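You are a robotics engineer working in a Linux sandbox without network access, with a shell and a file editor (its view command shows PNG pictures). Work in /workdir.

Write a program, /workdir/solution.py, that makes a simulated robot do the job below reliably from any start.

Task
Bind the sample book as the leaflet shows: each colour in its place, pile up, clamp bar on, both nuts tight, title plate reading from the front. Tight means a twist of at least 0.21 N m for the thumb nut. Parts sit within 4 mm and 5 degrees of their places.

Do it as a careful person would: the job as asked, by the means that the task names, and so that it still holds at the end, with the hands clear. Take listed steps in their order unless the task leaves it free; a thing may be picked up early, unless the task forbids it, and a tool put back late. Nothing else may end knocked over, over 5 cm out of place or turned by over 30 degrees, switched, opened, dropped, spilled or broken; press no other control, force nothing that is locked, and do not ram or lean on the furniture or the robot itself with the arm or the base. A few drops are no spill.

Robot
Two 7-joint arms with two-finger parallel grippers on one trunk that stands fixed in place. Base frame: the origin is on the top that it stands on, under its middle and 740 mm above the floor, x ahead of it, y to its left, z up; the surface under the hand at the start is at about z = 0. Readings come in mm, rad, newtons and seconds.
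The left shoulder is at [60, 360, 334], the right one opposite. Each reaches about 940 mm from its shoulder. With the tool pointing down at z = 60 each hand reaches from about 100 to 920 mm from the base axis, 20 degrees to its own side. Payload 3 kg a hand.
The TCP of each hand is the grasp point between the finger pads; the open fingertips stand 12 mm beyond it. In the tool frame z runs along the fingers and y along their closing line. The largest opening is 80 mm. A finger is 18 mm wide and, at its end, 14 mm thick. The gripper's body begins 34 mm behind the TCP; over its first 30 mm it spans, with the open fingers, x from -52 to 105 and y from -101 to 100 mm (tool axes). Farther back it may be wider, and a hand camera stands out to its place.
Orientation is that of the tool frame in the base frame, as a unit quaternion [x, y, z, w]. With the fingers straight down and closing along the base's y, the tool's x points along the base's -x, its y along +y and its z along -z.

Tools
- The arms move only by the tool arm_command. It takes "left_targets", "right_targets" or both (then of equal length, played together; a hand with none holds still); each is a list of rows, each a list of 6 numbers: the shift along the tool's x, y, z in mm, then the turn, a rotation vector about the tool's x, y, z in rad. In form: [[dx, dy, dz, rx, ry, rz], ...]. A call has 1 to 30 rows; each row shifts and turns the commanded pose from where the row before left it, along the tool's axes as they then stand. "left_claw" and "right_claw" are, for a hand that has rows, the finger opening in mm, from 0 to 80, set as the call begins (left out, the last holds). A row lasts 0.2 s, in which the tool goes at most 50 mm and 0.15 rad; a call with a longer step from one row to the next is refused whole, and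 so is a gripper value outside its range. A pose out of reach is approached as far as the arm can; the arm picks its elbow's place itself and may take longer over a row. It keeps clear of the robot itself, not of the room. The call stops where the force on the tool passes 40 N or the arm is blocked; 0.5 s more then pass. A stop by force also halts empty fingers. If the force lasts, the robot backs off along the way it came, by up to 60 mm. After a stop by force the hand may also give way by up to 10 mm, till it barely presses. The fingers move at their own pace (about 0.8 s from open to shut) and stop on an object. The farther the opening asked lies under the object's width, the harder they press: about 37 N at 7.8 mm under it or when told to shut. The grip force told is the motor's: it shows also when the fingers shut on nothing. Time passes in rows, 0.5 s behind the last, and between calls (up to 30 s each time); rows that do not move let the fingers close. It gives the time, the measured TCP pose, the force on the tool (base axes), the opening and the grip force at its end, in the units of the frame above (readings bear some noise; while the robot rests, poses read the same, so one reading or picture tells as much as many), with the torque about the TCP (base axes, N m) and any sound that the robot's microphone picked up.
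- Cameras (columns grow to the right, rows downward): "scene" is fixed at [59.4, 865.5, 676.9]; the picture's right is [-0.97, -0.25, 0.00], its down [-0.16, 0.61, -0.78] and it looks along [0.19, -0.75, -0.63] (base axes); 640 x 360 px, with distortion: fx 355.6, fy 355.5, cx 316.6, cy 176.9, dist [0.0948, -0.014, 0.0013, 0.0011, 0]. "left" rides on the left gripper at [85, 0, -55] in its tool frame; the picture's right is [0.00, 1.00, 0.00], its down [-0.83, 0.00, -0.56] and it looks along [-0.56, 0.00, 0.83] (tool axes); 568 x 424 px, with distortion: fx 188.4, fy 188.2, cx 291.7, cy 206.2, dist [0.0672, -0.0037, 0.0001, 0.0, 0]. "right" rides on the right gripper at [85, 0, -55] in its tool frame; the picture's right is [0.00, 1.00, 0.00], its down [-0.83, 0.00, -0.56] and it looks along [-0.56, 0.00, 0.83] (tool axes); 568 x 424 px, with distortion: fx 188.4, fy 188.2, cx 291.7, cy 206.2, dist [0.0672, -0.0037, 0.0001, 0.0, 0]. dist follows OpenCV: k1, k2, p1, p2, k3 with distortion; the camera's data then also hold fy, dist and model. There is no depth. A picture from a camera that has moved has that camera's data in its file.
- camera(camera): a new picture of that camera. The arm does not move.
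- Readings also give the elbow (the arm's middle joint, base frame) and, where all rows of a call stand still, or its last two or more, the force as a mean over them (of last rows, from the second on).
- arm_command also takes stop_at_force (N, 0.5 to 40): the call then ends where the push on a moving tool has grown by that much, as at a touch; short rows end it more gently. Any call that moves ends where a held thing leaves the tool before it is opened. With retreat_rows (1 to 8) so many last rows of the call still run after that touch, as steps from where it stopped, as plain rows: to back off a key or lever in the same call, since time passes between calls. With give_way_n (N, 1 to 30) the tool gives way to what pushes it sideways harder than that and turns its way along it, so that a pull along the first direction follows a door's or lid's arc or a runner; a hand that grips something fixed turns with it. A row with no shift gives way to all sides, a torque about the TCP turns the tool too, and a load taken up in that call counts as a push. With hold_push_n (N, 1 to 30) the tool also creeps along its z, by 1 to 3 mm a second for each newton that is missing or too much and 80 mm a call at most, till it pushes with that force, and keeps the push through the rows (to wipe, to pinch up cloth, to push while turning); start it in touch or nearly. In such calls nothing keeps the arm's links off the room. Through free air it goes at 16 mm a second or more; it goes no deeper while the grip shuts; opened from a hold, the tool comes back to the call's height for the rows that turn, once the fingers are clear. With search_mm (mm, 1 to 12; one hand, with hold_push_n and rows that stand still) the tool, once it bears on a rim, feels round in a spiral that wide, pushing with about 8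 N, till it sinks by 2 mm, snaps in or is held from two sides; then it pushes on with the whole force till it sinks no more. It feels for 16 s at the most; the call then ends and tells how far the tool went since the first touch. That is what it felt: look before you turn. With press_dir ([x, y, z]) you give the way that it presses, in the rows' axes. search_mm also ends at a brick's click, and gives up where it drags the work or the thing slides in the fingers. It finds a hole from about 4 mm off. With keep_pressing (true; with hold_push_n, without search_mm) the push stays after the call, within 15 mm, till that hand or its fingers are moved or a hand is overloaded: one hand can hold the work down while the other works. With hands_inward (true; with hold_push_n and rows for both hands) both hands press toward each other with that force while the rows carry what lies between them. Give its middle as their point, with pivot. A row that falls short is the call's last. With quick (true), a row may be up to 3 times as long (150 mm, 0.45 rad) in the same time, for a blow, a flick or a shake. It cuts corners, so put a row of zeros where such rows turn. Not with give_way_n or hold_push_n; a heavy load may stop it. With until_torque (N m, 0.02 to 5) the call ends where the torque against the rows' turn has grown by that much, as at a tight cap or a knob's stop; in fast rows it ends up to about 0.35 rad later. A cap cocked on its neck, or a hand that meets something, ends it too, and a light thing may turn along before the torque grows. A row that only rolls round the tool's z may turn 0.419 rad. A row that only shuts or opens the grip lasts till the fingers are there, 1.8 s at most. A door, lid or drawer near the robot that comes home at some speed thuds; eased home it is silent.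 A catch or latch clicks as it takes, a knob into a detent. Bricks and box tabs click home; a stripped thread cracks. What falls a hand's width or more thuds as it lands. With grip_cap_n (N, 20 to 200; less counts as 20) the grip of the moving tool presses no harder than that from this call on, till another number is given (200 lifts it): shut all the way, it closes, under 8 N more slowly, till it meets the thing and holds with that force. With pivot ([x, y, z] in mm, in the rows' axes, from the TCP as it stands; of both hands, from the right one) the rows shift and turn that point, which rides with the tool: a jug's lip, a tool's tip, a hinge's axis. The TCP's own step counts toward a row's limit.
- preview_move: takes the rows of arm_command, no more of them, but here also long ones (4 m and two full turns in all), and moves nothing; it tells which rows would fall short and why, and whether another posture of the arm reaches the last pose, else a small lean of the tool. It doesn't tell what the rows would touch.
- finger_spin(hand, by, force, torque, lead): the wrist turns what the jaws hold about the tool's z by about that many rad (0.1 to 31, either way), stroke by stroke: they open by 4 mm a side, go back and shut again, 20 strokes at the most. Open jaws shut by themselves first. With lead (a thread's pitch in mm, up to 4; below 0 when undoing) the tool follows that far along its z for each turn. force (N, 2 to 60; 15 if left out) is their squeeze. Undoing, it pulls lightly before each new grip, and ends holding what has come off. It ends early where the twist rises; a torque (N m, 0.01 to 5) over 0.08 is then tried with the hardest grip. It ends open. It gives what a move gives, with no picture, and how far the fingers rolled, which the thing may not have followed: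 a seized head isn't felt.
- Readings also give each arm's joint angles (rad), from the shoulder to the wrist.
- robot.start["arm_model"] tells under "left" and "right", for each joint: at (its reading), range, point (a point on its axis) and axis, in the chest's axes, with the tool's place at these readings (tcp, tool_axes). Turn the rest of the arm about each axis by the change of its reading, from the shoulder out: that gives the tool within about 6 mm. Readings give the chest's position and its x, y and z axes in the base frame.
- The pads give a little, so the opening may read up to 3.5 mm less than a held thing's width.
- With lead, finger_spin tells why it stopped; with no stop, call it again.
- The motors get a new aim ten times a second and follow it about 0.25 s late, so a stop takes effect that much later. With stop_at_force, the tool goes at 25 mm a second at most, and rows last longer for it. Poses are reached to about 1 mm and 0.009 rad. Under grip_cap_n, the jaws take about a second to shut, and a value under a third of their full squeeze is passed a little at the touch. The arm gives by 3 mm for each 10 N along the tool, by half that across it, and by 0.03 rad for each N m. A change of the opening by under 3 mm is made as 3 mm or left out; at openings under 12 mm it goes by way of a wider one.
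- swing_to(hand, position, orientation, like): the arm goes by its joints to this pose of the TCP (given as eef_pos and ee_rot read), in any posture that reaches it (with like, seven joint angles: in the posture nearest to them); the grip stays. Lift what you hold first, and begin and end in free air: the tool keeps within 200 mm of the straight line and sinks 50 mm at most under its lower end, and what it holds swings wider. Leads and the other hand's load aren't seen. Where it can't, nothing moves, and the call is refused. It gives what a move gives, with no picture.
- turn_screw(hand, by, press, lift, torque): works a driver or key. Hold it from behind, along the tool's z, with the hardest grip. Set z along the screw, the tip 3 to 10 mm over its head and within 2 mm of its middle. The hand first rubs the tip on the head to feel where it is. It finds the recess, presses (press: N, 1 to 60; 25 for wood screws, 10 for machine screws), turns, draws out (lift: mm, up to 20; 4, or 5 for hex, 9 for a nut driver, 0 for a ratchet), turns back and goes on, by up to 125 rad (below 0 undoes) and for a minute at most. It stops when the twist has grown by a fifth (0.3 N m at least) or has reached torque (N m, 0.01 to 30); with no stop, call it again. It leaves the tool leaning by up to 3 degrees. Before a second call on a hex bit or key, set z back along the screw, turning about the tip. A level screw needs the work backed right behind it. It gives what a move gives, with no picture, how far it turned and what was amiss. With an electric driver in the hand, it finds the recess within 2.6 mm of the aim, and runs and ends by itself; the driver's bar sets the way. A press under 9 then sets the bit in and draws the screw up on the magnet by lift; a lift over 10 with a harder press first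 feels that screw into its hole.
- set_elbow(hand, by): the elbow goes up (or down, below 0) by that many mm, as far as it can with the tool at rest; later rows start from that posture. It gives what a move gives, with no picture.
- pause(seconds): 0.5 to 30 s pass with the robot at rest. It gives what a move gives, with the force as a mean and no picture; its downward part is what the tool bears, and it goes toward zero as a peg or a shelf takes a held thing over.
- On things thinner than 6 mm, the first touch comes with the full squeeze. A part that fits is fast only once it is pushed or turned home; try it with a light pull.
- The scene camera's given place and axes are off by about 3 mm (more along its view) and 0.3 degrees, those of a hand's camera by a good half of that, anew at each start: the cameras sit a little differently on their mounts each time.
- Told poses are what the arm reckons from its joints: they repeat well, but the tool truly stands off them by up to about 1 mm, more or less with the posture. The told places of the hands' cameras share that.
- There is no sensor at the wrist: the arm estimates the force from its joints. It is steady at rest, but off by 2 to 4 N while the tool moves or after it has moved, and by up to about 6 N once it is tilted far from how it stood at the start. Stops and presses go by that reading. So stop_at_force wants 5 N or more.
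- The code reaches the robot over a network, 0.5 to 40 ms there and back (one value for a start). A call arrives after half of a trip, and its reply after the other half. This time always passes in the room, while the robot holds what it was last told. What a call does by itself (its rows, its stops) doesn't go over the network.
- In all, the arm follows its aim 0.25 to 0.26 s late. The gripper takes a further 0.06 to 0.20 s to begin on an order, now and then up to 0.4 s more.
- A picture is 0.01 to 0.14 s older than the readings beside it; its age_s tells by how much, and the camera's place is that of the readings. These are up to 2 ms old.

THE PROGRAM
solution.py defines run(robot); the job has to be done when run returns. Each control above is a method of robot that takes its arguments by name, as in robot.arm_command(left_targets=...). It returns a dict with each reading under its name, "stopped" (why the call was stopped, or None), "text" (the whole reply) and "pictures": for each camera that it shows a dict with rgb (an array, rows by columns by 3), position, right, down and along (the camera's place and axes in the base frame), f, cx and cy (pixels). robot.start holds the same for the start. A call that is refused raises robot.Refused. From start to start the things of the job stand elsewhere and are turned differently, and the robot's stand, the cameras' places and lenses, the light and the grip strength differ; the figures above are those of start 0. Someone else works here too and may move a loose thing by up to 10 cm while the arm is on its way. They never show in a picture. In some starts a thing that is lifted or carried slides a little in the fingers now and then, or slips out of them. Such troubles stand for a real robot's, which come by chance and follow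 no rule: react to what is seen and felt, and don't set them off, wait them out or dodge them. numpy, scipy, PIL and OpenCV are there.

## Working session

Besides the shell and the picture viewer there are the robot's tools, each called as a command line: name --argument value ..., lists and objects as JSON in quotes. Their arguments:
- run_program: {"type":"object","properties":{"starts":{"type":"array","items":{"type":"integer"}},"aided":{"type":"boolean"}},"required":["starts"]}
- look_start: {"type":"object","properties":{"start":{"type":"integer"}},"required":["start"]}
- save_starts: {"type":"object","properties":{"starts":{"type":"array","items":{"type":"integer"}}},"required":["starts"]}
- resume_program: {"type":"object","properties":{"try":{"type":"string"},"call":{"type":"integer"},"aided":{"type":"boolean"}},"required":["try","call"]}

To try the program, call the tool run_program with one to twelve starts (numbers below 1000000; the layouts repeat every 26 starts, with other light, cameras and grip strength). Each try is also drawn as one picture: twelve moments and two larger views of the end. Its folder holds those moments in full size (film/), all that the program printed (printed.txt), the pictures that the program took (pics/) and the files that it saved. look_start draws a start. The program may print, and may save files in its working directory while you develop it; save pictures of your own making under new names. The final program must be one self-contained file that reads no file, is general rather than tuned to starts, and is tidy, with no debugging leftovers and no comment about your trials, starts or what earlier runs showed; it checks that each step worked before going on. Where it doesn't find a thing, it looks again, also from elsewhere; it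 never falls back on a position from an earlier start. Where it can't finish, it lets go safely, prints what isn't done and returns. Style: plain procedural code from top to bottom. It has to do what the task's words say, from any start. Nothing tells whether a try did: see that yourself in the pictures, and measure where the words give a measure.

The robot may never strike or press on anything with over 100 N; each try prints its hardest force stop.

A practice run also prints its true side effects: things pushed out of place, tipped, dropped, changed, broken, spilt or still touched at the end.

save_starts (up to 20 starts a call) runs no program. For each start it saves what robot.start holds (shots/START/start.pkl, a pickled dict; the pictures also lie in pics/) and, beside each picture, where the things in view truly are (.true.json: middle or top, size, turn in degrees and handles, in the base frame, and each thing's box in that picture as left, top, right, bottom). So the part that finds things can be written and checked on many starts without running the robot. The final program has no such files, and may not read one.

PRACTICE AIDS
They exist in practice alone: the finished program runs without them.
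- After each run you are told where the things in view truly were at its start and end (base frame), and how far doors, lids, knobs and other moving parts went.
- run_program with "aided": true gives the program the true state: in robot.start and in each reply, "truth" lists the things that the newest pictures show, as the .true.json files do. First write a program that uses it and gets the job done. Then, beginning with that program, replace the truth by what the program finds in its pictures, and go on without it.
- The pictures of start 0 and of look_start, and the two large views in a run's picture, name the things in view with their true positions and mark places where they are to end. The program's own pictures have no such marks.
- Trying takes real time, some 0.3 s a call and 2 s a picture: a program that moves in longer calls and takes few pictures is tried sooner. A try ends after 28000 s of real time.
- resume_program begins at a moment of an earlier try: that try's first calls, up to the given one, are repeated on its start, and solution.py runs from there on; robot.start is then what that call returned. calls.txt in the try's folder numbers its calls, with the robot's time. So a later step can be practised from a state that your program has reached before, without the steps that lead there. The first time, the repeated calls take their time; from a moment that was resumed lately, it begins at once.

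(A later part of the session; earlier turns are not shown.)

```bash
cd /workdir; wc -l dev/p1.py dev/p2.py dev/dbg.py dev/x6.py; cat dev/p1.py
```

```text
  559 dev/p1.py
 1006 dev/p2.py
  114 dev/dbg.py
   49 dev/x6.py
 1728 total
"""Bind the sample book: ten swatches, the clamp bar, two thumb nuts, the title plate.

Lengths are in mm and angles in degrees. A pose is a 4 x 4 matrix in the base frame.
A part's own frame lies in the middle of its underside, with x along its length
(toward a swatch's head, or the way that the title reads) and z up.
"""
import contextlib
import itertools

import cv2
import numpy as np
from scipy.optimize import least_squares
from scipy.spatial.transform import Rotation

# ---------------------------------------------------------------- the kit

BOARD_TOP = 10.0
POST_X = 87.6
POSTS = ((-57, 79), (-29, 66), (29, 66), (57, 79))      # y on the board, height of the tip
POST_TOP = 79.0
BAR_SEAT = BOARD_TOP + 45.5
TIGHT = 0.21                                            # N m
NUT_MIDDLE, NUT_HEAD = (0, 0, 7.5), (0, 0, 10)          # the head is 10 thick and stands on a collar
HEAD_COLOUR = (0.28, 0.28, 0.29)
BACKING_COLOUR = (0.12, 0.12, 0.12)
BRIGHTER = np.full(3, 0.58)
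OFF_BOARD = (0.6, 0.15, -0.3)                           # brighter and less blue

# The leaflet's steps in their order: name, length, colour against the table, pile, layer.
SWATCHES = (
    ("brown", 160, (0.51, 0.36, 0.25), -43, 0), ("grey", 160, (0.51, 0.51, 0.52), 43, 0),
    ("blue", 138, (0.26, 0.37, 0.63), -43, 1), ("red", 138, (0.69, 0.25, 0.23), 43, 1),
    ("orange", 116, (0.92, 0.47, 0.20), -43, 2), ("beige", 116, (0.92, 0.80, 0.58), 43, 2),
    ("purple", 94, (0.46, 0.29, 0.56), -43, 3), ("green", 94, (0.32, 0.50, 0.36), 43, 3),
    ("yellow", 72, (0.92, 0.76, 0.21), -43, 4), ("black", 72, (0.21, 0.21, 0.22), 43, 4),
)
# Each part: its kind, size, colour, holes (x, y), and place on the board (x, y, z, yaw).
PARTS = {name + " swatch": dict(kind="swatch", size=(length, 55, 9), colour=colour,
                                holes=[(length / 2 - 12, y) for y in (-14, 14)],
                                place=(POST_X + 12 - length / 2, pile, BOARD_TOP + 9 * layer, 0))
         for name, length, colour, pile, layer in SWATCHES}
PARTS["clamp bar"] = dict(kind="bar", size=(170, 24, 10), holes=[(y, 0) for y, _ in POSTS],
                          place=(POST_X, 0, BAR_SEAT, 90))
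for _name, _y in (("first nut", -57), ("second nut", 57)):
    PARTS[_name] = dict(kind="nut", size=(27, 27, 15), holes=[(0, 0)],
                        place=(POST_X, _y, BAR_SEAT + 10, 0))
PARTS["title plate"] = dict(kind="plate", size=(120, 24, 13), holes=[], place=(-86.2, 0, BOARD_TOP, -90))
BOARD = dict(kind="board", size=(220, 190, BOARD_TOP), colour=(0.35, 0.39, 0.47), holes=[])

# The title as it reads, in cells of 1 x 2 mm.
TITLE = (
    ".######..#####...####..######..###...###...####.######.....#####..#####..###....#####.###.#########..#####..",
    ".###.##.###.###.######.###.##.#####.#####.#####..####.....##############.###...######.###.#################.",
    ".###.##.###.###.##..##.######.#####.#####.######..###.....###.######.###.###...###.######.##########.###....",
    ".###.##.###.###.##..##.######.###########.######..###.....###....###.###.###...###.######.#########...####..",
    ".###.##.###.###.##..##.###.##.###.###.###.######..###.....###.######.###.###...###.##.###.######.######.###.",
    ".######..######.######.###.##.###.###.###.######..###.....#######.######.####..######.######.###.###.######.",
    "..####....###....####...##.##..#...#...#..##..##..##........###....####..#####..####....###...##.##...####..",
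)
LEAFLET_UP = np.array([0.454, 0, 0.891])                # up along its leaning face
SHOULDER = {"left": np.array([60.0, 360, 334]), "right": np.array([60.0, -360, 334])}
SIDE = {"left": 1, "right": -1}


# ---------------------------------------------------------------- geometry

def frame(x=0.0, y=0.0, z=0.0, yaw=0.0):
    c, s = np.cos(np.radians(yaw)), np.sin(np.radians(yaw))
    return np.array([[c, -s, 0, x], [s, c, 0, y], [0, 0, 1, z], [0, 0, 0, 1.0]])


def nudge(step):
    """The pose change of a shift (mm) and a rotation vector (degrees)."""
    pose = frame(*step[:3])
    pose[:3, :3] = cv2.Rodrigues(np.radians(np.array(step[3:], float)))[0]
    return pose


def tool_pose(point, yaw, lean=0.0):
    """Fingers down, with the camera behind them as seen along yaw; a lean lifts the camera."""
    return frame(*point, yaw) @ nudge([0, 0, 0, 0, 180 + lean, 0])


def inverse(pose):
    return np.linalg.inv(pose)


def moved(pose, points):
    return np.asarray(points, float) @ pose[:3, :3].T + pose[:3, 3]


def yaw_of(pose):
    return np.degrees(np.arctan2(-pose[0, 1], pose[1, 1]))


def tilt_of(pose):
    return np.degrees(np.arccos(np.clip(pose[2, 2], -1, 1)))


def wrap(angle, low=-180):
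    return (angle - low) % 360 + low


def lattice(xs, ys, zs=(0,)):
    return np.array(list(itertools.product(xs, ys, zs)), float)


def ring(radius, count, centre=(0, 0)):
    angles = np.arange(count) * 2 * np.pi / count
    return np.stack([centre[0] + radius * np.cos(angles), centre[1] + radius * np.sin(angles), 0 * angles], 1)


def finger_boxes(gap):
    """Both fingers as boxes in the tool frame, each x0, x1, y0, y1, z0, z1."""
    return [(-half, half, *sorted((side * gap / 2, side * (gap / 2 + thick))), z0, z1) for side in (1, -1)
            for half, thick, z0, z1 in ((9, 14.5, -4, 12), (10, 21, -18, -4), (11, 27, -34, -18))]


def box_corners(box):
    return lattice(box[0:2], box[2:4], box[4:6])


def part_box(part, margin=0.0):
    length, width, height = part["size"]
    return -length / 2 - margin, length / 2 + margin, -width / 2 - margin, width / 2 + margin, 0, height


# ---------------------------------------------------------------- pictures

def project(view, points):
    """Pixels of base-frame points; those that the lens cannot show land far outside."""
    local = (points - view["pose"][:3, 3]) @ view["pose"][:3, :3]
    depth = np.maximum(local[..., 2], 1e-3)
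    x, y = local[..., 0] / depth, local[..., 1] / depth
    k1, k2, p1, p2, k3 = view["dist"]
    r2 = np.minimum(x * x + y * y, 6)
    gain = 1 + r2 * (k1 + r2 * (k2 + r2 * k3))
    u = view["f"] * (x * gain + 2 * p1 * x * y + p2 * (r2 + 2 * x * x)) + view["cx"]
    v = view["fy"] * (y * gain + 2 * p2 * x * y + p1 * (r2 + 2 * y * y)) + view["cy"]
    return np.clip(np.stack([u, v], -1), -5000, 5000)


def sample(image, pixels, how=cv2.INTER_LINEAR):
    """The image's values at a list or a table of pixels; zero outside."""
    table = pixels.astype(np.float32)
    if table.ndim == 2:
        return cv2.remap(image, table[None], None, how)[0]
    return cv2.remap(image, table, None, how)


def hide(view, points, margin=3):
    """The view with whatever lies behind the hull of these points left out."""
    points = np.vstack([points + (np.roll(points, k, 0) - points) * t for k in (1, 2, 3, 4) for t in (0, 0.3, 0.6)])
    points = points[(points - view["pose"][:3, 3]) @ view["pose"][:3, 2] > 5]
    mask = view["mask"].copy()
    if len(points) > 2:
        hull = cv2.convexHull(project(view, points).round().astype(np.int32))
        cv2.fillConvexPoly(mask, hull, 0)
        cv2.polylines(mask, [hull], True, 0, 2 * margin + 1)
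    return dict(view, mask=mask)


def make_view(picture, tool, gap, mount):
    """A hand camera's picture with its pose put right by mount, and the gripper masked."""
    told = frame(*picture["position"])
    told[:3, :3] = np.column_stack([picture["right"], picture["down"], picture["along"]])
    view = {key: picture[key] for key in ("f", "fy", "cx", "cy", "dist")}
    view.update(told=told, pose=told @ mount, tool=tool,
                rgb=cv2.GaussianBlur(picture["rgb"].astype(np.float32), (0, 0), 0.6),
                mask=np.zeros(picture["rgb"].shape[:2], np.uint8))
    body = project(view, moved(tool, [[22, 0, -34]]))[0, 1]
    view["mask"][4:int(body), 4:-4] = 1
    for box in finger_boxes(gap):
        view = hide(view, moved(tool, box_corners(box)), 2)
    return view


# ---------------------------------------------------------------- finding things

def tint_and_light(rgb):
    logs = np.log(rgb)
    return logs[..., [0, 2]] - logs[..., [1]], np.log(rgb.mean(-1))


def table_tint(views):
    """The colour cast of one camera: that of the grey table, which fills most of what it sees below."""
    tints = []
    for view in views:
        pixels = project(view, lattice(np.arange(160, 500, 15), np.arange(-450, 450, 15)))
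        seen = sample(view["mask"], pixels, cv2.INTER_NEAREST) > 0
        tints.append(tint_and_light(sample(view["rgb"], pixels)[seen] + 1)[0])
    return np.median(np.vstack(tints), 0)


def ground_map(view, centre, tint):
    """The picture laid flat about a centre, with each colour told against the table around it."""
    height = 10.0
    step = float(np.clip((view["pose"][2, 3] - height) / 150, 1.2, 2.2))
    origin = np.array(centre[:2]) - 200 * step
    xs, ys = np.meshgrid(origin[0] + np.arange(400) * step, origin[1] + np.arange(400) * step)
    points = np.dstack([xs, ys, 0 * xs + height])
    pixels = project(view, points)
    away = np.hypot(xs - view["pose"][0, 3], ys - view["pose"][1, 3]) / (view["pose"][2, 3] - height)
    seen = (sample(view["mask"], pixels, cv2.INTER_NEAREST) > 0) & (away < 2)
    hue, light = tint_and_light(sample(view["rgb"], pixels) + 1)
    hue -= tint.astype(np.float32)
    plain = seen & (np.abs(hue).max(2) < 0.09)
    level = np.percentile(light[plain], 70) if plain.sum() > 2000 else np.log(170)
    table = (plain & (np.abs(light - level + 0.1) < 0.35)).astype(np.float32)
    window = (int(90 / step),) * 2
    light -= (cv2.blur(light * table, window) + 0.02 * level) / (cv2.blur(table, window) + 0.02)
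    return dict(hue=hue, light=light, seen=seen, origin=origin, step=step, eye=view["pose"][:3, 3] - [0, 0, height])


def likeness(ground, what):
    """A map from 0 to 1 of how much the ground looks like a colour or a named feature."""
    hue, light = ground["hue"], ground["light"]
    if isinstance(what, str):
        size = int(13 / ground["step"]) | 1
        paper = cv2.morphologyEx(light, cv2.MORPH_CLOSE, np.ones((size, size), np.uint8))
        grey = np.clip(2 - np.abs(hue).max(2) / 0.22, 0, 1)
        return {"ink": np.clip((paper - light) / 0.25, 0, 1),
                "pale": np.clip((light + 0.65) / 0.3, 0, 1) * np.clip(1 - (paper - light) / 0.3, 0, 1) * grey,
                "paper": np.clip((paper + 0.3) / 0.25, 0, 1) * grey,
                "gold": np.clip((hue[..., 0] - hue[..., 1]) / 0.3, 0, 1),
                "brass": np.clip((-hue[..., 1] - 0.2) / 0.25, 0, 1) * np.clip(3 - np.abs(hue[..., 0] - 0.2) / 0.13, 0, 1)}[what]
    want_hue, want_light = tint_and_light(np.array(what, np.float32))
    strength = np.linalg.norm(want_hue)
    along = want_hue / (strength + 1e-6)
    off = hue - want_hue
    off -= (off @ along)[..., None] * along * np.float32(strength / (0.6 + strength))
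    spread = 0.33 if what == HEAD_COLOUR else 0.25
    return np.exp(-0.5 * ((off ** 2).sum(2) / (0.09 + 0.04 * strength) ** 2 + ((light - want_light) / spread) ** 2))


def probes(part):
    """What tells a part: groups of (colour or feature, wanted there or not, points). The first is its core."""
    length, width, _ = part["size"]
    x, y, colour = length / 2, width / 2, part.get("colour")
    if part["kind"] == "swatch":
        return [(colour, True, lattice(np.linspace(7 - x, x - 31, 6), (-20, -7, 7, 20))),
                (HEAD_COLOUR, True, lattice((x - 17, x - 6), (-23, 0, 23))),
                (colour, False, lattice(np.linspace(8 - x, x - 32, 4), (-y - 7, y + 7))),
                (colour, False, lattice((-x - 10,), (-18, 0, 18))),
                (HEAD_COLOUR, False, lattice((x + 10,), (-18, 0, 18))),
                ("gold", True, np.vstack([ring(4.5, 4, hole) for hole in part["holes"]]))]
    if part["kind"] == "nut":
        return [("brass", True, ring(9, 12)), ("brass", False, ring(21, 12))]
    if part["kind"] == "bar":
        return [("ink", True, lattice((x,), (0,))) for x, _ in part["holes"]] + [
            ("pale", True, lattice((-76, -68, 68, 76), (0,))),
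            ("pale", True, lattice((-43, -18, -9, 0, 9, 18, 43), (-3, 3))),
            ("pale", True, lattice((-57, -29, 29, 57), (-8.5, 8.5)))]
    if part["kind"] == "plate":
        return [("ink", True, lattice(np.linspace(*ends, 6), (-4, 0, 4))) for ends in ((-50, -28), (-24, -2), (6, 26), (30, 50))] + [
            ("paper", True, lattice(np.linspace(-55, 55, 8), (-8.5, 0, 8.5))),
            ("ink", False, lattice(np.linspace(-50, 50, 8), (-9.5, 9.5))),
            ("ink", False, lattice((-57, 57), (-5, 0, 5)))]
    margins = [lattice(np.linspace(6 - x, x - 6, 8), (8 - y, y - 8)), lattice((6 - x, 24 - x), np.linspace(-50, 50, 4))]
    return [(colour, True, np.vstack(margins)),
            (colour, False, lattice(np.linspace(-x, x, 6), (-y - 8, y + 8))),
            (colour, False, lattice((-x - 8, x + 8), np.linspace(-y, y, 6)))]


def stand(ground, part, places):
    """Poses for rows of: x and y where the middle of the part's top shows in the map,
    the height of its lowest corner, yaw, pitch and roll."""
    poses = np.tile(np.eye(4), (len(places), 1, 1))
    poses[:, :3, :3] = Rotation.from_euler("ZYX", places[:, 3:], degrees=True).as_matrix()
    rise = places[:, 2] + np.abs(poses[:, 2, :2]) @ part["size"][:2] / 2
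    eye = ground["eye"]
    poses[:, :2, 3] = eye[:2] + (places[:, :2] - eye[:2]) * (1 - rise / eye[2])[:, None] - poses[:, :2, 2] * part["size"][2]
    poses[:, 2, 3] = rise
    return poses


def match(ground, part, groups, places):
    """How well each place fits the groups of (map, points): mostly by the worst group."""
    poses, eye = stand(ground, part, places).astype(np.float32), ground["eye"]
    middles = poses[:, :3, 3] + (poses[:, :3, 2] - [0, 0, 1]) * part["size"][2] - eye
    fits = []
    for image, points in groups:
        rays = poses[:, :3, :3] @ points.T.astype(np.float32) + middles[..., None].astype(np.float32)
        spots = (rays[:, :2] / rays[:, 2:]).transpose(0, 2, 1) * np.float32(-eye[2] / ground["step"])
        fits.append(sample(image, spots + ((eye[:2] - ground["origin"]) / ground["step"]).astype(np.float32)).mean(1))
    return 0.5 * np.min(fits, 0) + 0.5 * np.prod(fits, 0) ** (1 / len(fits))


def scan(ground, part):
    """Try a part flat at every yaw wherever its core colour shows: (groups, places, scores)."""
    groups = []
    for what, wanted, points in probes(part):
        image = likeness(ground, what)
        groups.append((np.where(ground["seen"], image if wanted else 1 - image, 0.2 if wanted else 0.7).astype(np.float32), points))
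    core, points = groups[0]
    size = 5 if part["kind"] == "bar" else 0.7 * part["size"][1]
    lure = cv2.blur(core, (max(1, int(size / ground["step"])),) * 2)
    lure -= 0.4 * cv2.blur(core, (int(4 * size / ground["step"]),) * 2)
    stride = max(1, round(min(part["size"][1] / 7, 11) / ground["step"])) if part["kind"] != "bar" else 2
< truncated lines 306-309 >
...range(-44, 45, 4), "bar": np.arange(0, 360, 2.5)}.get(part["kind"], np.arange(0, 360, 5))
    places = np.vstack([np.column_stack([anchors - moved(frame(yaw=yaw), points.mean(0))[:2],
                                         np.tile([0, yaw, 0, 0], (len(anchors), 1))]) for yaw in yaws])
    return groups, places, np.concatenate([match(ground, part, groups, some) for some in np.array_split(places, 4)])


def search(ground, part, count=1):
    """The best few places of a part that lies flat on the table, as (score, pose)."""
    groups, places, scores = scan(ground, part)
    steps = np.zeros((125, 6))
    steps[:, [0, 1, 3]] = lattice(np.arange(-2, 3), np.arange(-2, 3), np.arange(-2, 3) * (part["kind"] != "nut"))
    found = []
    for _ in range(count + 2):
        start = place = places[scores.argmax()]
        for scale in (3, 3, 2, 2, 1):
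            near = place + steps * scale
            fits = match(ground, part, groups, near)
            place = near[fits > fits.max() - 0.005].mean(0)
        found.append((float(fits.max()), stand(ground, part, place[None])[0]))
        scores[(np.hypot(*(places[:, :2] - start[:2]).T) < 26) & (np.abs(wrap(places[:, 3] - start[3])) < 60)] = 0
    return sorted(found, key=lambda entry: -entry[0])[:count]


def search_askew(ground, part):
    """Likely poses of a part that may lie on other things and be tilted, as (score, pose)."""
    groups, places, scores = scan(ground, part)
    dice, jitter = np.random.default_rng(0), np.array([4, 4, 22, 4, 12, 10])
    for scale in (1, 1, 0.8, 0.6, 0.5, 0.4, 0.3):
        best = np.argsort(-scores)[:250]
        places = np.repeat(places[best], 24, 0) + dice.normal(size=(24 * len(best), 6)) * jitter * scale
        places[:, 2] = np.minimum(np.abs(places[:, 2]), 70)
        scores = match(ground, part, groups, places) - np.hypot(places[:, 4], places[:, 5]) / 500
    best = np.argsort(-scores)[:160:8]
    return list(zip(scores[best], stand(ground, part, places[best])))


# ---------------------------------------------------------------- fitting edges

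def edges(part, eye, held=False):
    """A part's telling edges as seen from the eye: rows of point, outward direction, and the colour
    that grows outward across the edge (zero where any change of colour counts)."""
    length, width, height = part["size"]
    kind, rows = part["kind"], []

    def add(points, outward, colour=(0, 0, 0)):
        rows.append(np.hstack([points, np.broadcast_to(outward, points.shape), np.broadcast_to(colour, points.shape)]))

    def toward(colour, hue_only=False):
        change, behind = np.subtract(colour, part["colour"]), np.array(BOARD["colour"])
        change -= hue_only * behind * (change @ behind) / (behind @ behind)     # light and shade on the board make no edge
        return 0.118 * change / (change @ change)                               # a fifth of the whole change just counts

    for hole in part["holes"]:
        if kind == "swatch":
            add(ring(5.7, 12, hole) + [0, 0, height], ring(1, 12), (-0.7, -0.4, 0.6))
        else:
            add(ring(2.9 if kind == "nut" else 3.6, 12, hole) + [0, 0, height], ring(1, 12), BRIGHTER * (kind == "bar"))
    if kind == "nut":
        outward = ring(1, 36)
        points = outward * length / 2
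        points[:, 2] = np.where(outward @ eye > length / 2, 4.5, height)
        add(points, outward, (-0.55, -0.25, 0.8))
        return np.vstack(rows)
    if kind == "swatch":
        add(lattice((length / 2 - 24,), np.linspace(-24, 24, 12), (height - 0.4,)), (1, 0, 0), toward(HEAD_COLOUR))
    if kind == "plate" and held:
        add(lattice((-52.7,), (-5, -3, -1, 1, 3, 5), (height,)), (-1, 0, 0), BRIGHTER)      # where the title begins
        add(lattice((52.7,), (-4, -3, 3, 3.5), (height,)), (1, 0, 0), BRIGHTER)              # and where it ends
    for axis, sign in itertools.product((0, 1), (1, -1)):
        outward = np.eye(3)[axis] * sign
        half, span = part["size"][axis] / 2, part["size"][1 - axis] / 2 - 3
        points = outward * half + np.outer(np.linspace(-span, span, int(np.clip(span / 2, 6, 40))), np.eye(3)[1 - axis])
        facing = eye @ outward > half + 0.17 * eye[2] * (kind == "swatch")
        points[:, 2] = 0 if facing and (kind in ("swatch", "board") or kind == "plate" and held) else height
        colour = {"board": OFF_BOARD, "plate": BRIGHTER * (held - 1)}.get(kind, 0)
        if kind == "swatch":
            tail, coloured = held and outward[0] < 0, np.ptp(part["colour"]) > 0.1
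            rounded = np.where(points[:, 0] < length / 2 - 24, 0.6, 0.2)        # the pile's edge, and the sunk head
            points[:, 2] += 1.5 * tail if facing else -rounded
            if tail and (facing or coloured):
                colour = toward(BACKING_COLOUR, coloured)
        add(points, outward, colour)
    return np.vstack(rows)


def find_edges(view, pose, model, reach):
    """Where the model's edges show within reach pixels: (model points, pixels, normals),
    which of the model's rows these are, and which rows were in view."""
    points, outward = model[:, :3], model[:, 3:6]
    pixels = project(view, moved(pose, points))
    along = project(view, moved(pose, points + 0.3 * np.cross([0, 0, 1], outward))) - pixels
    along /= np.linalg.norm(along, axis=1, keepdims=True) + 1e-9
    normals = along[:, ::-1] * [1, -1]
    normals *= np.sign(((project(view, moved(pose, points + 0.3 * outward)) - pixels) * normals).sum(1))[:, None]
    offsets = np.arange(-reach - 1, reach + 1.01, 0.25)
    lines = pixels[:, None] + offsets[None, :, None] * normals[:, None]
    profiles = sum(sample(view["rgb"], lines + k * along[:, None], cv2.INTER_CUBIC) for k in (-0.6, 0.6)) / 2
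    change, offsets = profiles[:, 6:] - profiles[:, :-6], offsets[3:-3]
    strength = np.where(model[:, 6:].any(1)[:, None], (change * model[:, None, 6:]).sum(2), np.linalg.norm(change, axis=2))
    peaks = (strength[:, 1:-1] >= strength[:, :-2]) & (strength[:, 1:-1] > strength[:, 2:])
    rating = peaks * strength[:, 1:-1] * np.exp(-0.5 * (offsets[1:-1] / reach) ** 2)
    best, index = rating.argmax(1) + 1, np.arange(len(points))
    a, b, c = (strength[index, best + k] for k in (-1, 0, 1))
    shift = offsets[best] + 0.25 * np.clip((a - c) / (2 * (a - 2 * b + c) - 1e-6), -1, 1)
    found = pixels + shift[:, None] * normals
    visible = (sample(view["mask"], pixels, cv2.INTER_NEAREST) > 0) & (sample(view["mask"], found, cv2.INTER_NEAREST) > 0)
    good = visible & (rating.max(1) > 4)
    return (points[good], found[good], normals[good]), good, visible


def misses(view, pose, found):
    points, pixels, normals = found
    return ((project(view, moved(pose, points)) - pixels) * normals).sum(1)


def soften(values, scale):
    """Residuals whose squares grow only slowly beyond the scale, so that stray edges count little."""
    return np.sign(values) * np.sqrt(np.log1p((values / scale) ** 2))


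def fit(view, part, guess, spread, reaches=(5, 3, 1.5, 1.5), held=False, judge=min):
    """Draw a guessed pose onto the picture's edges. spread: how far each of its six numbers may be off.
    Returns the pose and the share of edges that agree with it, lengthwise or crosswise, whichever judge picks."""
    step, spread = np.zeros(6), np.array(spread, float)
    for reach in reaches:
        pose = guess @ nudge(step)
        model = edges(part, moved(inverse(pose), view["pose"][:3, 3]), held)
        found, good, visible = find_edges(view, pose, model, reach)
        if len(found[0]) < 12:
            return guess, 0.0
        step = least_squares(lambda s: np.append(0.6 * soften(misses(view, guess @ nudge(s), found), reach / 4), s / spread),
                             step, method="lm", max_nfev=60).x
    pose = guess @ nudge(step)
    good[good] = np.abs(misses(view, pose, found)) < 0.8
    ends = np.abs(model[:, 3]) > 0.6
    return pose, float(judge(good[rows].sum() / max(visible[rows].sum(), 0.3 * rows.sum()) for rows in (ends, ~ends)))


def lettering(view, pose):
    """How well the title shows at this pose of the plate; 1 at best."""
    letters = cv2.GaussianBlur(np.array([[cell == "#" for cell in row] for row in TITLE], np.float32), (0, 0), 0.8, sigmaY=0.4)
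    letters -= cv2.blur(letters, (9, 1))
    xs, ys = np.meshgrid(np.arange(-53.5, 54), np.arange(6, -7, -2))
    pixels = project(view, moved(pose, np.dstack([xs, ys, 0 * xs + 13])))
    ink = -sample(view["rgb"], pixels).mean(2)
    seen = cv2.erode(sample(view["mask"], pixels, cv2.INTER_NEAREST), np.ones((1, 9), np.uint8)) > 0
    ink = (ink - cv2.blur(ink, (9, 1))) * seen
    return float((ink * letters).sum() / (np.linalg.norm(ink) * np.linalg.norm(letters) + 1e-6))


def by_title(view, pose):
    """The plate's pose, shifted a little to where the title shows best."""
    return max((pose @ frame(x, y) for x, y, _ in lattice(np.arange(-4, 4.1, 0.5), (-1, 0, 1))), key=lambda near: lettering(view, near))


def fit_closely(view, part, guess, spread):
    """As fit, for a part in the fingers or in its place; the plate is judged by its title."""
    if part["kind"] != "plate":
        return fit(view, part, guess, spread, (7, 3, 1.5, 1.5), True)
    pose = fit(view, part, by_title(view, guess), spread, (3, 1.5, 1.5), True)[0]
    return pose, 1.1 * lettering(view, pose)


def resting_nut(x, y, floor, yaw, tilt):
    """The pose of a nut that lies on a level floor with its middle over x, y, tipped toward yaw."""
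    sin, cos = np.sin(np.radians(tilt)), np.cos(np.radians(tilt))
    rise = max(7 * abs(sin) + 7.5 * cos, 13.4 * abs(sin) + 2.5 * cos, 13.4 * abs(sin) - 7.5 * cos)
    return frame(x, y, floor + rise, yaw) @ nudge([0, 0, 0, 0, tilt, 0]) @ frame(z=-7.5)


def draw_nuts(eye, rays, middles, axes):
    """For many nuts at once: which rays from the eye meet the nut, and which its hole."""
    start, axes, rays = (each.astype(np.float32) for each in (eye - middles, axes, rays))
    height, square = (start * axes).sum(1)[:, None], (start * start).sum(1)[:, None]
    rise, toward = axes @ rays.T + 1e-7, start @ rays.T

    def within(radius, far):
        off_axis = np.sqrt(np.maximum(square + far * (2 * toward + far) - (height + far * rise) ** 2, 0))
        return np.clip(0.5 + (radius - off_axis) / 1.5, 0, 1)

    nearest, cover = (height * rise - toward) / (1.00001 - rise ** 2), 0
    for radius, low, high in ((13.6, -2.5, 7.5), (7, -7.5, -2.5)):            # head and collar
        one, two = (low - height) / rise, (high - height) / rise
        cover = np.maximum(cover, within(radius, np.clip(nearest, np.minimum(one, two), np.maximum(one, two))))
    return cover, within(3.1, (np.sign(height) * 7.5 - height) / rise) * (np.abs(height) > 7.5)


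def fit_nut(view, tint, near):
    """How a nut may lie near an upright pose: upright, tipped, on its rim or upside down.
    Returns (how well it matches, pose) for each of these."""
    eye, middle = view["pose"][:3, 3], moved(near, NUT_MIDDLE)
    steps = np.arange(-27, 28, 1.5)
    points = middle + np.dstack(np.meshgrid(steps, steps)) @ np.linalg.svd((middle - eye)[None])[2][1:]
    pixels = project(view, points)
    hue, light = tint_and_light(sample(view["rgb"], pixels) + 1)
    brass = likeness(dict(hue=hue - tint.astype(np.float32), light=light, step=1.5), "brass")
    disc = cv2.getStructuringElement(cv2.MORPH_ELLIPSE, (7, 7))
    filled = cv2.morphologyEx(brass, cv2.MORPH_CLOSE, disc)
    hole = np.maximum(filled - brass, filled * np.clip(2 * cv2.morphologyEx(light, cv2.MORPH_BLACKHAT, disc) - 0.4, 0, 1))
    seen = (sample(view["mask"], pixels, cv2.INTER_NEAREST) > 0) & (np.linalg.norm(points - middle, axis=2) < 27)
    rays, filled, hole = points[seen] - eye, filled[seen], hole[seen]
    rays /= np.linalg.norm(rays, axis=1, keepdims=True)
    if filled.sum() < 120:
        return []
    sight, found = filled @ rays, []
    for tilt in (0, 38, 90, 180):
        poses = np.array([resting_nut(0, 0, near[2, 3], yaw, tilt) for yaw in (range(0, 360, 12) if tilt % 180 else (0,))])
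        middles = np.tile(eye + sight * (moved(poses[0], NUT_MIDDLE)[2] - eye[2]) / sight[2], (len(poses), 1))
        for scale in (2.5, 1.5, 1, 0.5, 0.25):
            trials = (middles[:, None] + scale * lattice((-1, 0, 1), (-1, 0, 1))).reshape(-1, 3)
            cover, bore = draw_nuts(eye, rays, trials, np.repeat(poses[:, :3, 2], 9, 0))
            scores = 1 - ((cover - filled) ** 2 + 3 * (bore - hole) ** 2).sum(1).reshape(-1, 9) / max(filled.sum(), 250)
            middles = trials.reshape(-1, 9, 3)[np.arange(len(poses)), scores.argmax(1)]
        best = scores.max(1).argmax()
        found.append((float(scores.max()), frame(*middles[best, :2]) @ poses[best]))
    return found


def calibrate(views, board):
    """How a camera truly sits on its hand, from views of the board between which the wrist has turned.
    Returns that correction and the board's pose."""
    spread = np.array([3, 3, 3, 0.3, 0.3, 0.3, 20, 20, 0.1, 0.15, 0.15, 10])
    guess, step = frame(*board[:2, 3], 0, yaw_of(board)), np.zeros(12)

    def mounted(s):
        return [dict(view, pose=view["told"] @ nudge(s[:6])) for view in views]

    for reach in (9, 5, 2.5, 1.5):
        pose = guess @ nudge(step[6:])
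        found = [find_edges(view, pose, edges(BOARD, moved(inverse(pose), view["pose"][:3, 3])), reach)[0]
                 for view in mounted(step)]
        step = least_squares(lambda s: np.concatenate(
            [0.6 * soften(misses(view, guess @ nudge(s[6:]), hits), reach / 4) for view, hits in zip(mounted(s), found)]
            + [s / spread]), step, method="lm", max_nfev=120).x
    return nudge(step[:6]), guess @ nudge(step[6:])


def find_leaflet(views, board):
    """The pose of the foot of the leaflet's face, by the two dark pictures in its lowest row; None if unseen."""
    dark = np.vstack([lattice((0,), (-152, -125, -99), (18, 34, 66, 81)), lattice((0,), (10, 28, 46), (35, 50, 65))])
    pale = np.vstack([lattice((0,), (-161, -90, -45, 85), (20, 40, 60, 80)), lattice((0,), (-145, -125, -105), (8,))])
    dark, pale = (points * [0, 1, 0] + points[:, 2:] * LEAFLET_UP for points in (dark, pale))
    feet = board[:3, 3] * [1, 1, 0] + lattice(np.arange(150, 231, 2), np.arange(-120, 121, 2))
    total, count = 0.0, 0.3
    for view in views:
        pixels = project(view, feet[:, None] + np.vstack([pale, dark]))
        seen = sample(view["mask"], pixels, cv2.INTER_NEAREST)
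        light = view["rgb"].mean(2)
        darkness = np.clip(1.6 - 2 * light / cv2.dilate(light, np.ones((41, 41), np.uint8)).clip(1), 0, 1)
        total, count = total + seen * (sample(darkness, pixels) - 0.4), count + seen
    darkness = total / count
    scores = darkness[:, len(pale):].mean(1) - darkness[:, :len(pale)].mean(1)
    return frame(*feet[scores.argmax()]) if scores.max() > 0.35 else None


def leaflet_corners(foot):
    return moved(foot, [(x, y, z) for y in (-210, 210) for x, z in ((0, 0), (135, 265), (193, 0))])
```

```bash
cd /workdir; cat dev/x6.py; cat dev/build.py; cat dev/dbg.py
```

```text
def hand_over(job, hand, name, grip):
    """Pass a held part to the other hand, which takes it from the opposite face. Returns that hand's grip, or None."""
    part, taker = PARTS[name], other(hand)
    height, turn = part["size"][2], 180 * round(yaw_of(grip) / 180)
    pose = tool_pose((380, 0, 300), -90 * SIDE[hand], -90) @ inverse(tool_pose((0, 0, height / 2), turn))
    new_grip = grip_pose(part, grip[0, 3] - np.copysign(28, grip[0, 3]), turn, 0)
    tools = {hand: pose @ grip, taker: pose @ nudge([0, 0, height, 180, 0, 0]) @ new_grip}
    ways = {each: [tool_pose((380, 290 * SIDE[each], 260), -90 * SIDE[each]), tool_pose((380, 160 * SIDE[each], 260), -90 * SIDE[each], -45),
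                   tools[each] @ frame(z=-BACK_OFF), tools[each]] for each in SIDE}
    _log('HO', tools[hand], tools[taker])
    if not (travel(job, hand, ways[hand][0], (part, inverse(grip)), ways[hand][1:], name) and travel(job, taker, ways[taker][0], then=ways[taker][1:])):
        return None
    met = move(job, hand, ways[hand][1:], 30) and move(job, taker, ways[taker][1:3], 30) and move(job, taker, ways[taker][3:], 5, stop_at_force=8)
    for h in SIDE: _log('joints', h, np.round(job['reading'][h + '_joint angles'], 2), job['reading'][h + '_elbow'])
    if met:
        set_fingers(job, taker, 0)
    job['robot'].r.camera(camera='scene')
    passed = holds(job, taker, name)
    _log('gap', met, gap_now(job, taker), job['reading'][taker + '_wrist_force'], job['reading'][hand + '_wrist_force'])
    empty = hand if passed else taker
    set_fingers(job, empty, 80)
    for each in (empty, other(empty)):
        move(job, each, ways[each][2::-1], 30)
        _log('joints', each, np.round(job['reading'][each + '_joint angles'], 2), job['reading'][each + '_elbow'])
    park(job, empty)
    return new_grip if passed else None


def run(robot):
    job = dict(robot=robot, reading=robot.start, mount={hand: np.eye(4) for hand in SIDE}, tint={},
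               board=None, leaflet=None, table=None, loose={}, placed={}, faults=[], tried=[], turned=0, deadline=1e9)
    get_bearings(job)
    global look_for
    look_for = lambda job, name: False
    for name in ("title plate", "brown swatch", "yellow swatch", "black swatch"):
        job['tried'] = []
        hand, grip = take(job, name) or (None, None)
        if not hand: continue
        g = hand_over(job, hand, name, grip)
        if g is None:
            park(job, other(hand)); lay_down(job, hand, name, grip); continue
        hand = other(hand)
        lay_down(job, hand, name, g)
        _log('joints', np.round(job['reading'][hand + '_joint angles'], 2), job['reading'][hand + '_elbow'])
        p = to_polar(hand, tool_now(job, hand))
        for turn in (0, -90):
            if travel(job, hand, from_polar(hand, (p[0], p[1], 190, turn * SIDE[hand], 15))): look(job, hand)
    tour(job, SURVEY)
import sys
a=dict(x.split('=',1) for x in sys.argv[1:] if '=' in x)
s=open('/workdir/dev/p1.py').read()+open('/workdir/dev/p2.py').read()
if 'final' not in sys.argv:
    if 'extra' in a: s+=open('/workdir/dev/'+a['extra']).read()
    d=open('/workdir/dev/dbg.py').read()
    if 'resume' in a:
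        import base64
        d=d.replace("_pk.load(open(_RESUME, 'rb'))","_pk.loads(__import__('base64').b64decode(%r))"%base64.b64encode(open(a['resume'],'rb').read()))
    s+='\n_RESUME=%r\n_STOP=%r\n_DROP=%r\n'%(a.get('resume'),a.get('stop'),float(a.get('drop',0)))+d
compile(s,'s','exec')
open('/workdir/solution.py','w').write(s)


# ================================================================ dev hooks
import pickle as _pk, time as _tm, traceback as _tb
_LOG = open('log.txt', 'w'); _D = {'all': [], 'n': 0, 'depth': 0, 'job': None, 'truth': {}}
def _f(x):
    if isinstance(x, np.ndarray) and x.shape == (4, 4):
        t = tilt_of(x); return '[%.1f %.1f %.1f y%.1f t%.1f]' % (*x[:3, 3], yaw_of(x), t if t < 90 else np.degrees(np.arctan2(x[2, 0], -x[2, 2])))
    if isinstance(x, np.ndarray): return str(np.round(x, 1)) if x.size < 8 else '<a>'
    if isinstance(x, dict): return ''
    if isinstance(x, (list, tuple, set)): return '(' + ','.join(_f(y) for y in x) + ')' if len(x) < 5 else '<%d>' % len(x)
    if isinstance(x, (float, np.floating)): return '%.2f' % x
    return str(x)
def _log(*a): print(' ' * _D['depth'] + ' '.join(_f(x) for x in a), file=_LOG, flush=True)
def _wrap(name, pre=False):
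    f = globals()[name]
    def g(*a, **k):
        if pre: _log('>' + name, *a[1:], '#%d' % _D['n']); _D['depth'] += 1
        try: r = f(*a, **k)
        finally:
            if pre: _D['depth'] -= 1
        _log(name, *(a[1:] if not pre else ()), '->', r)
        return r
    globals()[name] = g
for _n in ['fit_part', 'take', 'put_in', 'lay_down', 'look_for', 'get_bearings', 'set_on_post', 'set_in_pocket', 'thread_on', 'tighten', 'come_round', 'draw_tight']:
    if _n in globals(): _wrap(_n, True)
for _n in ['reach_for', 'line_up', 'sink', 'sits', 'upside_down']:
    if _n in globals(): _wrap(_n)
_travel = travel
def travel(job, hand, goal, *a, **k):
    r = _travel(job, hand, goal, *a, **k)
    if not r: _log('travel FAILED', hand, goal)
    return r
def _tr(name):
    t = _D['truth'].get(name if 'nut' not in name else 'x')
    if 'nut' in name: return [(t['centre'], t['yaw'], t['tilt']) for t in _D['all'] if 'nut' in t['name']]
    return ('truth', t['centre'], t['yaw'], t['tilt']) if t else ()
_fit = fit_closely
def fit_closely(view, part, guess, spread):
    r = _fit(view, part, guess, spread)
    if r[1] > 0.5 or spread[0] == 3:
        n = [n for n in PARTS if PARTS[n] is part][0]
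        _log('fit', n, r, 'off', inverse(guess) @ r[0], *_tr(n))
    return r
_fb = fit_board
def twist_now(job, hand):
    t = job['reading'][hand + '_ft_torque'][2]; _log('twist_now', hand, '->', '%.2f/%.1f' % (t, gap_now(job, hand))); return t
def fit_board(job, view, guess, judge=min):
    r = _fb(job, view, guess, judge); _log('board', r, job['board'], *_tr('sample board')); return r
_see = see
def see(job, hand, name, centre):
    r = _see(job, hand, name, centre); _log('see', name, r, job['loose'].get(name) if r else '', *_tr(name)); return r
_rng = np.random.default_rng(); _dropped = set()
_lu = line_up
def line_up(job, hand, name, grip):
    if _DROP and name not in _dropped and list(PARTS).index(name) > _D.get('hard', -1) and holds(job, hand, name):
        _dropped.add(name); seat = seat_for(job, name, hand, grip)
        if seat is not None and _rng.random() < _DROP:
            goal = viewing_pose(job, seat @ grip, seat)
            if _travel(job, hand, goal, (PARTS[name], inverse(grip)), without=name):
                a = _rng.uniform(0, 6.283); u = np.array([np.cos(a), np.sin(a), 0])
                p = moved(job['board'], [_rng.uniform(-130, 95), _rng.uniform(-115, 115), 0]) - (goal @ inverse(grip))[:3, 3]; p[2] = 0
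                if move(job, hand, [frame(*p - 25 * u) @ goal], 30):
                    move(job, hand, [frame(*p + 10 * u) @ goal], 18, **{hand + '_claw': 80.0})
                    set_fingers(job, hand, 80); _log('INJECTED DROP', name, tool_now(job, hand) @ inverse(grip)); return None
    return _lu(job, hand, name, grip)
class _Robot:
    def __init__(s, r): s.r = r; s.start = r.start; s.Refused = r.Refused
    def __getattr__(s, n):
        f = getattr(s.r, n)
        def g(**k):
            _D['n'] += 1
            r = f(**k)
            if n == 'camera':
                job = _D['job']; h = k['camera']
                _D['truth'] = {t['name']: t for t in r.get('truth') or []}
                _D['all'] = r.get('truth') or []
                p = dict(r['pictures'][h]); p['rgb'] = cv2.imencode('.jpg', p['rgb'], [1, 96])[1] if _JPG else p['rgb']
                _pk.dump({'pic': p, 'r': {k: v for k, v in job['reading'].items() if k not in ('pictures', 'text')}, 'truth': [t for t in r.get('truth') or [] if any(w in t['name'] for w in ('swatch', 'nut', 'bar', 'plate', 'board', 'leaflet'))], 'hand': h,
                          'job': {k: v for k, v in job.items() if k not in ('robot', 'reading')}}, open('v%04d.pkl' % _D['n'], 'wb'))
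                _log('pic', _D['n'], h, tool_now(job, h))
            elif n == 'arm_command' and 'stop_at_force' in k and r['stopped'] and k['stop_at_force'] in (7, 12) and r['left_eef_pos' if 'left_targets' in k else 'right_eef_pos'][2] < 24:
                _log('touch', r['left_eef_pos' if 'left_targets' in k else 'right_eef_pos'])
            elif n == 'preview_move':
                if 'every row is in reach' not in r['text']: _log('preview:', r['text'][:170].replace('\n', ' '))
            elif r['stopped'] and 'force on the tool changed' not in r['stopped'] or n != 'arm_command':
                _log('!!', '#%d' % _D['n'], 't%.0f' % r['clock'], r['left_eef_pos' if 'left_targets' in k else 'right_eef_pos'], (r['stopped'] or '').split(';')[0][11:200], r['text'].split('\n')[-1][:300] if n != 'arm_command' else '')
            if n != 'camera' and n != 'preview_move':
                for l in r['text'].split('\n'):
                    if 'sound' in l or 'heard' in l or 'microphone' in l: _log('!!', l[:150])
            return r
        return g
_JPG = False
_gb = get_bearings
def get_bearings(job):
    _D['job'] = job
    if _RESUME:
        st = _pk.load(open(_RESUME, 'rb')); job.update(st['job']); _D['n'] = st['n']
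        job['reading'] = job['robot'].arm_command(left_targets=[[0.] * 6]); return True
    r = _gb(job); _log({k: 0 for k in job}, 'loose', len(job['loose']), 'missing', [n for n in PARTS if n not in job['loose']], job['board'], job['leaflet'])
    if r and _DROP: _D['hard'] = max([i for i, n in enumerate(PARTS) if n in job['loose'] and next(grips(job, n, job['loose'][n]), None) is None], default=-1)
    return r
_fp = fit_part
def fit_part(job, name):
    if name in job['placed']: return 'left'
    _pk.dump({'job': {k: v for k, v in job.items() if k not in ('robot', 'reading')}, 'n': _D['n']}, open('state_%s.pkl' % name.replace(' ', '_'), 'wb'))
    if name == _STOP: raise SystemExit
    return _fp(job, name)
_run = run
def run(robot):
    try: _run(_Robot(robot))
    except SystemExit: pass
    except Exception: _log(_tb.format_exc()); print(_tb.format_exc()[-400:])
    _log('cpu', _tm.process_time())
```

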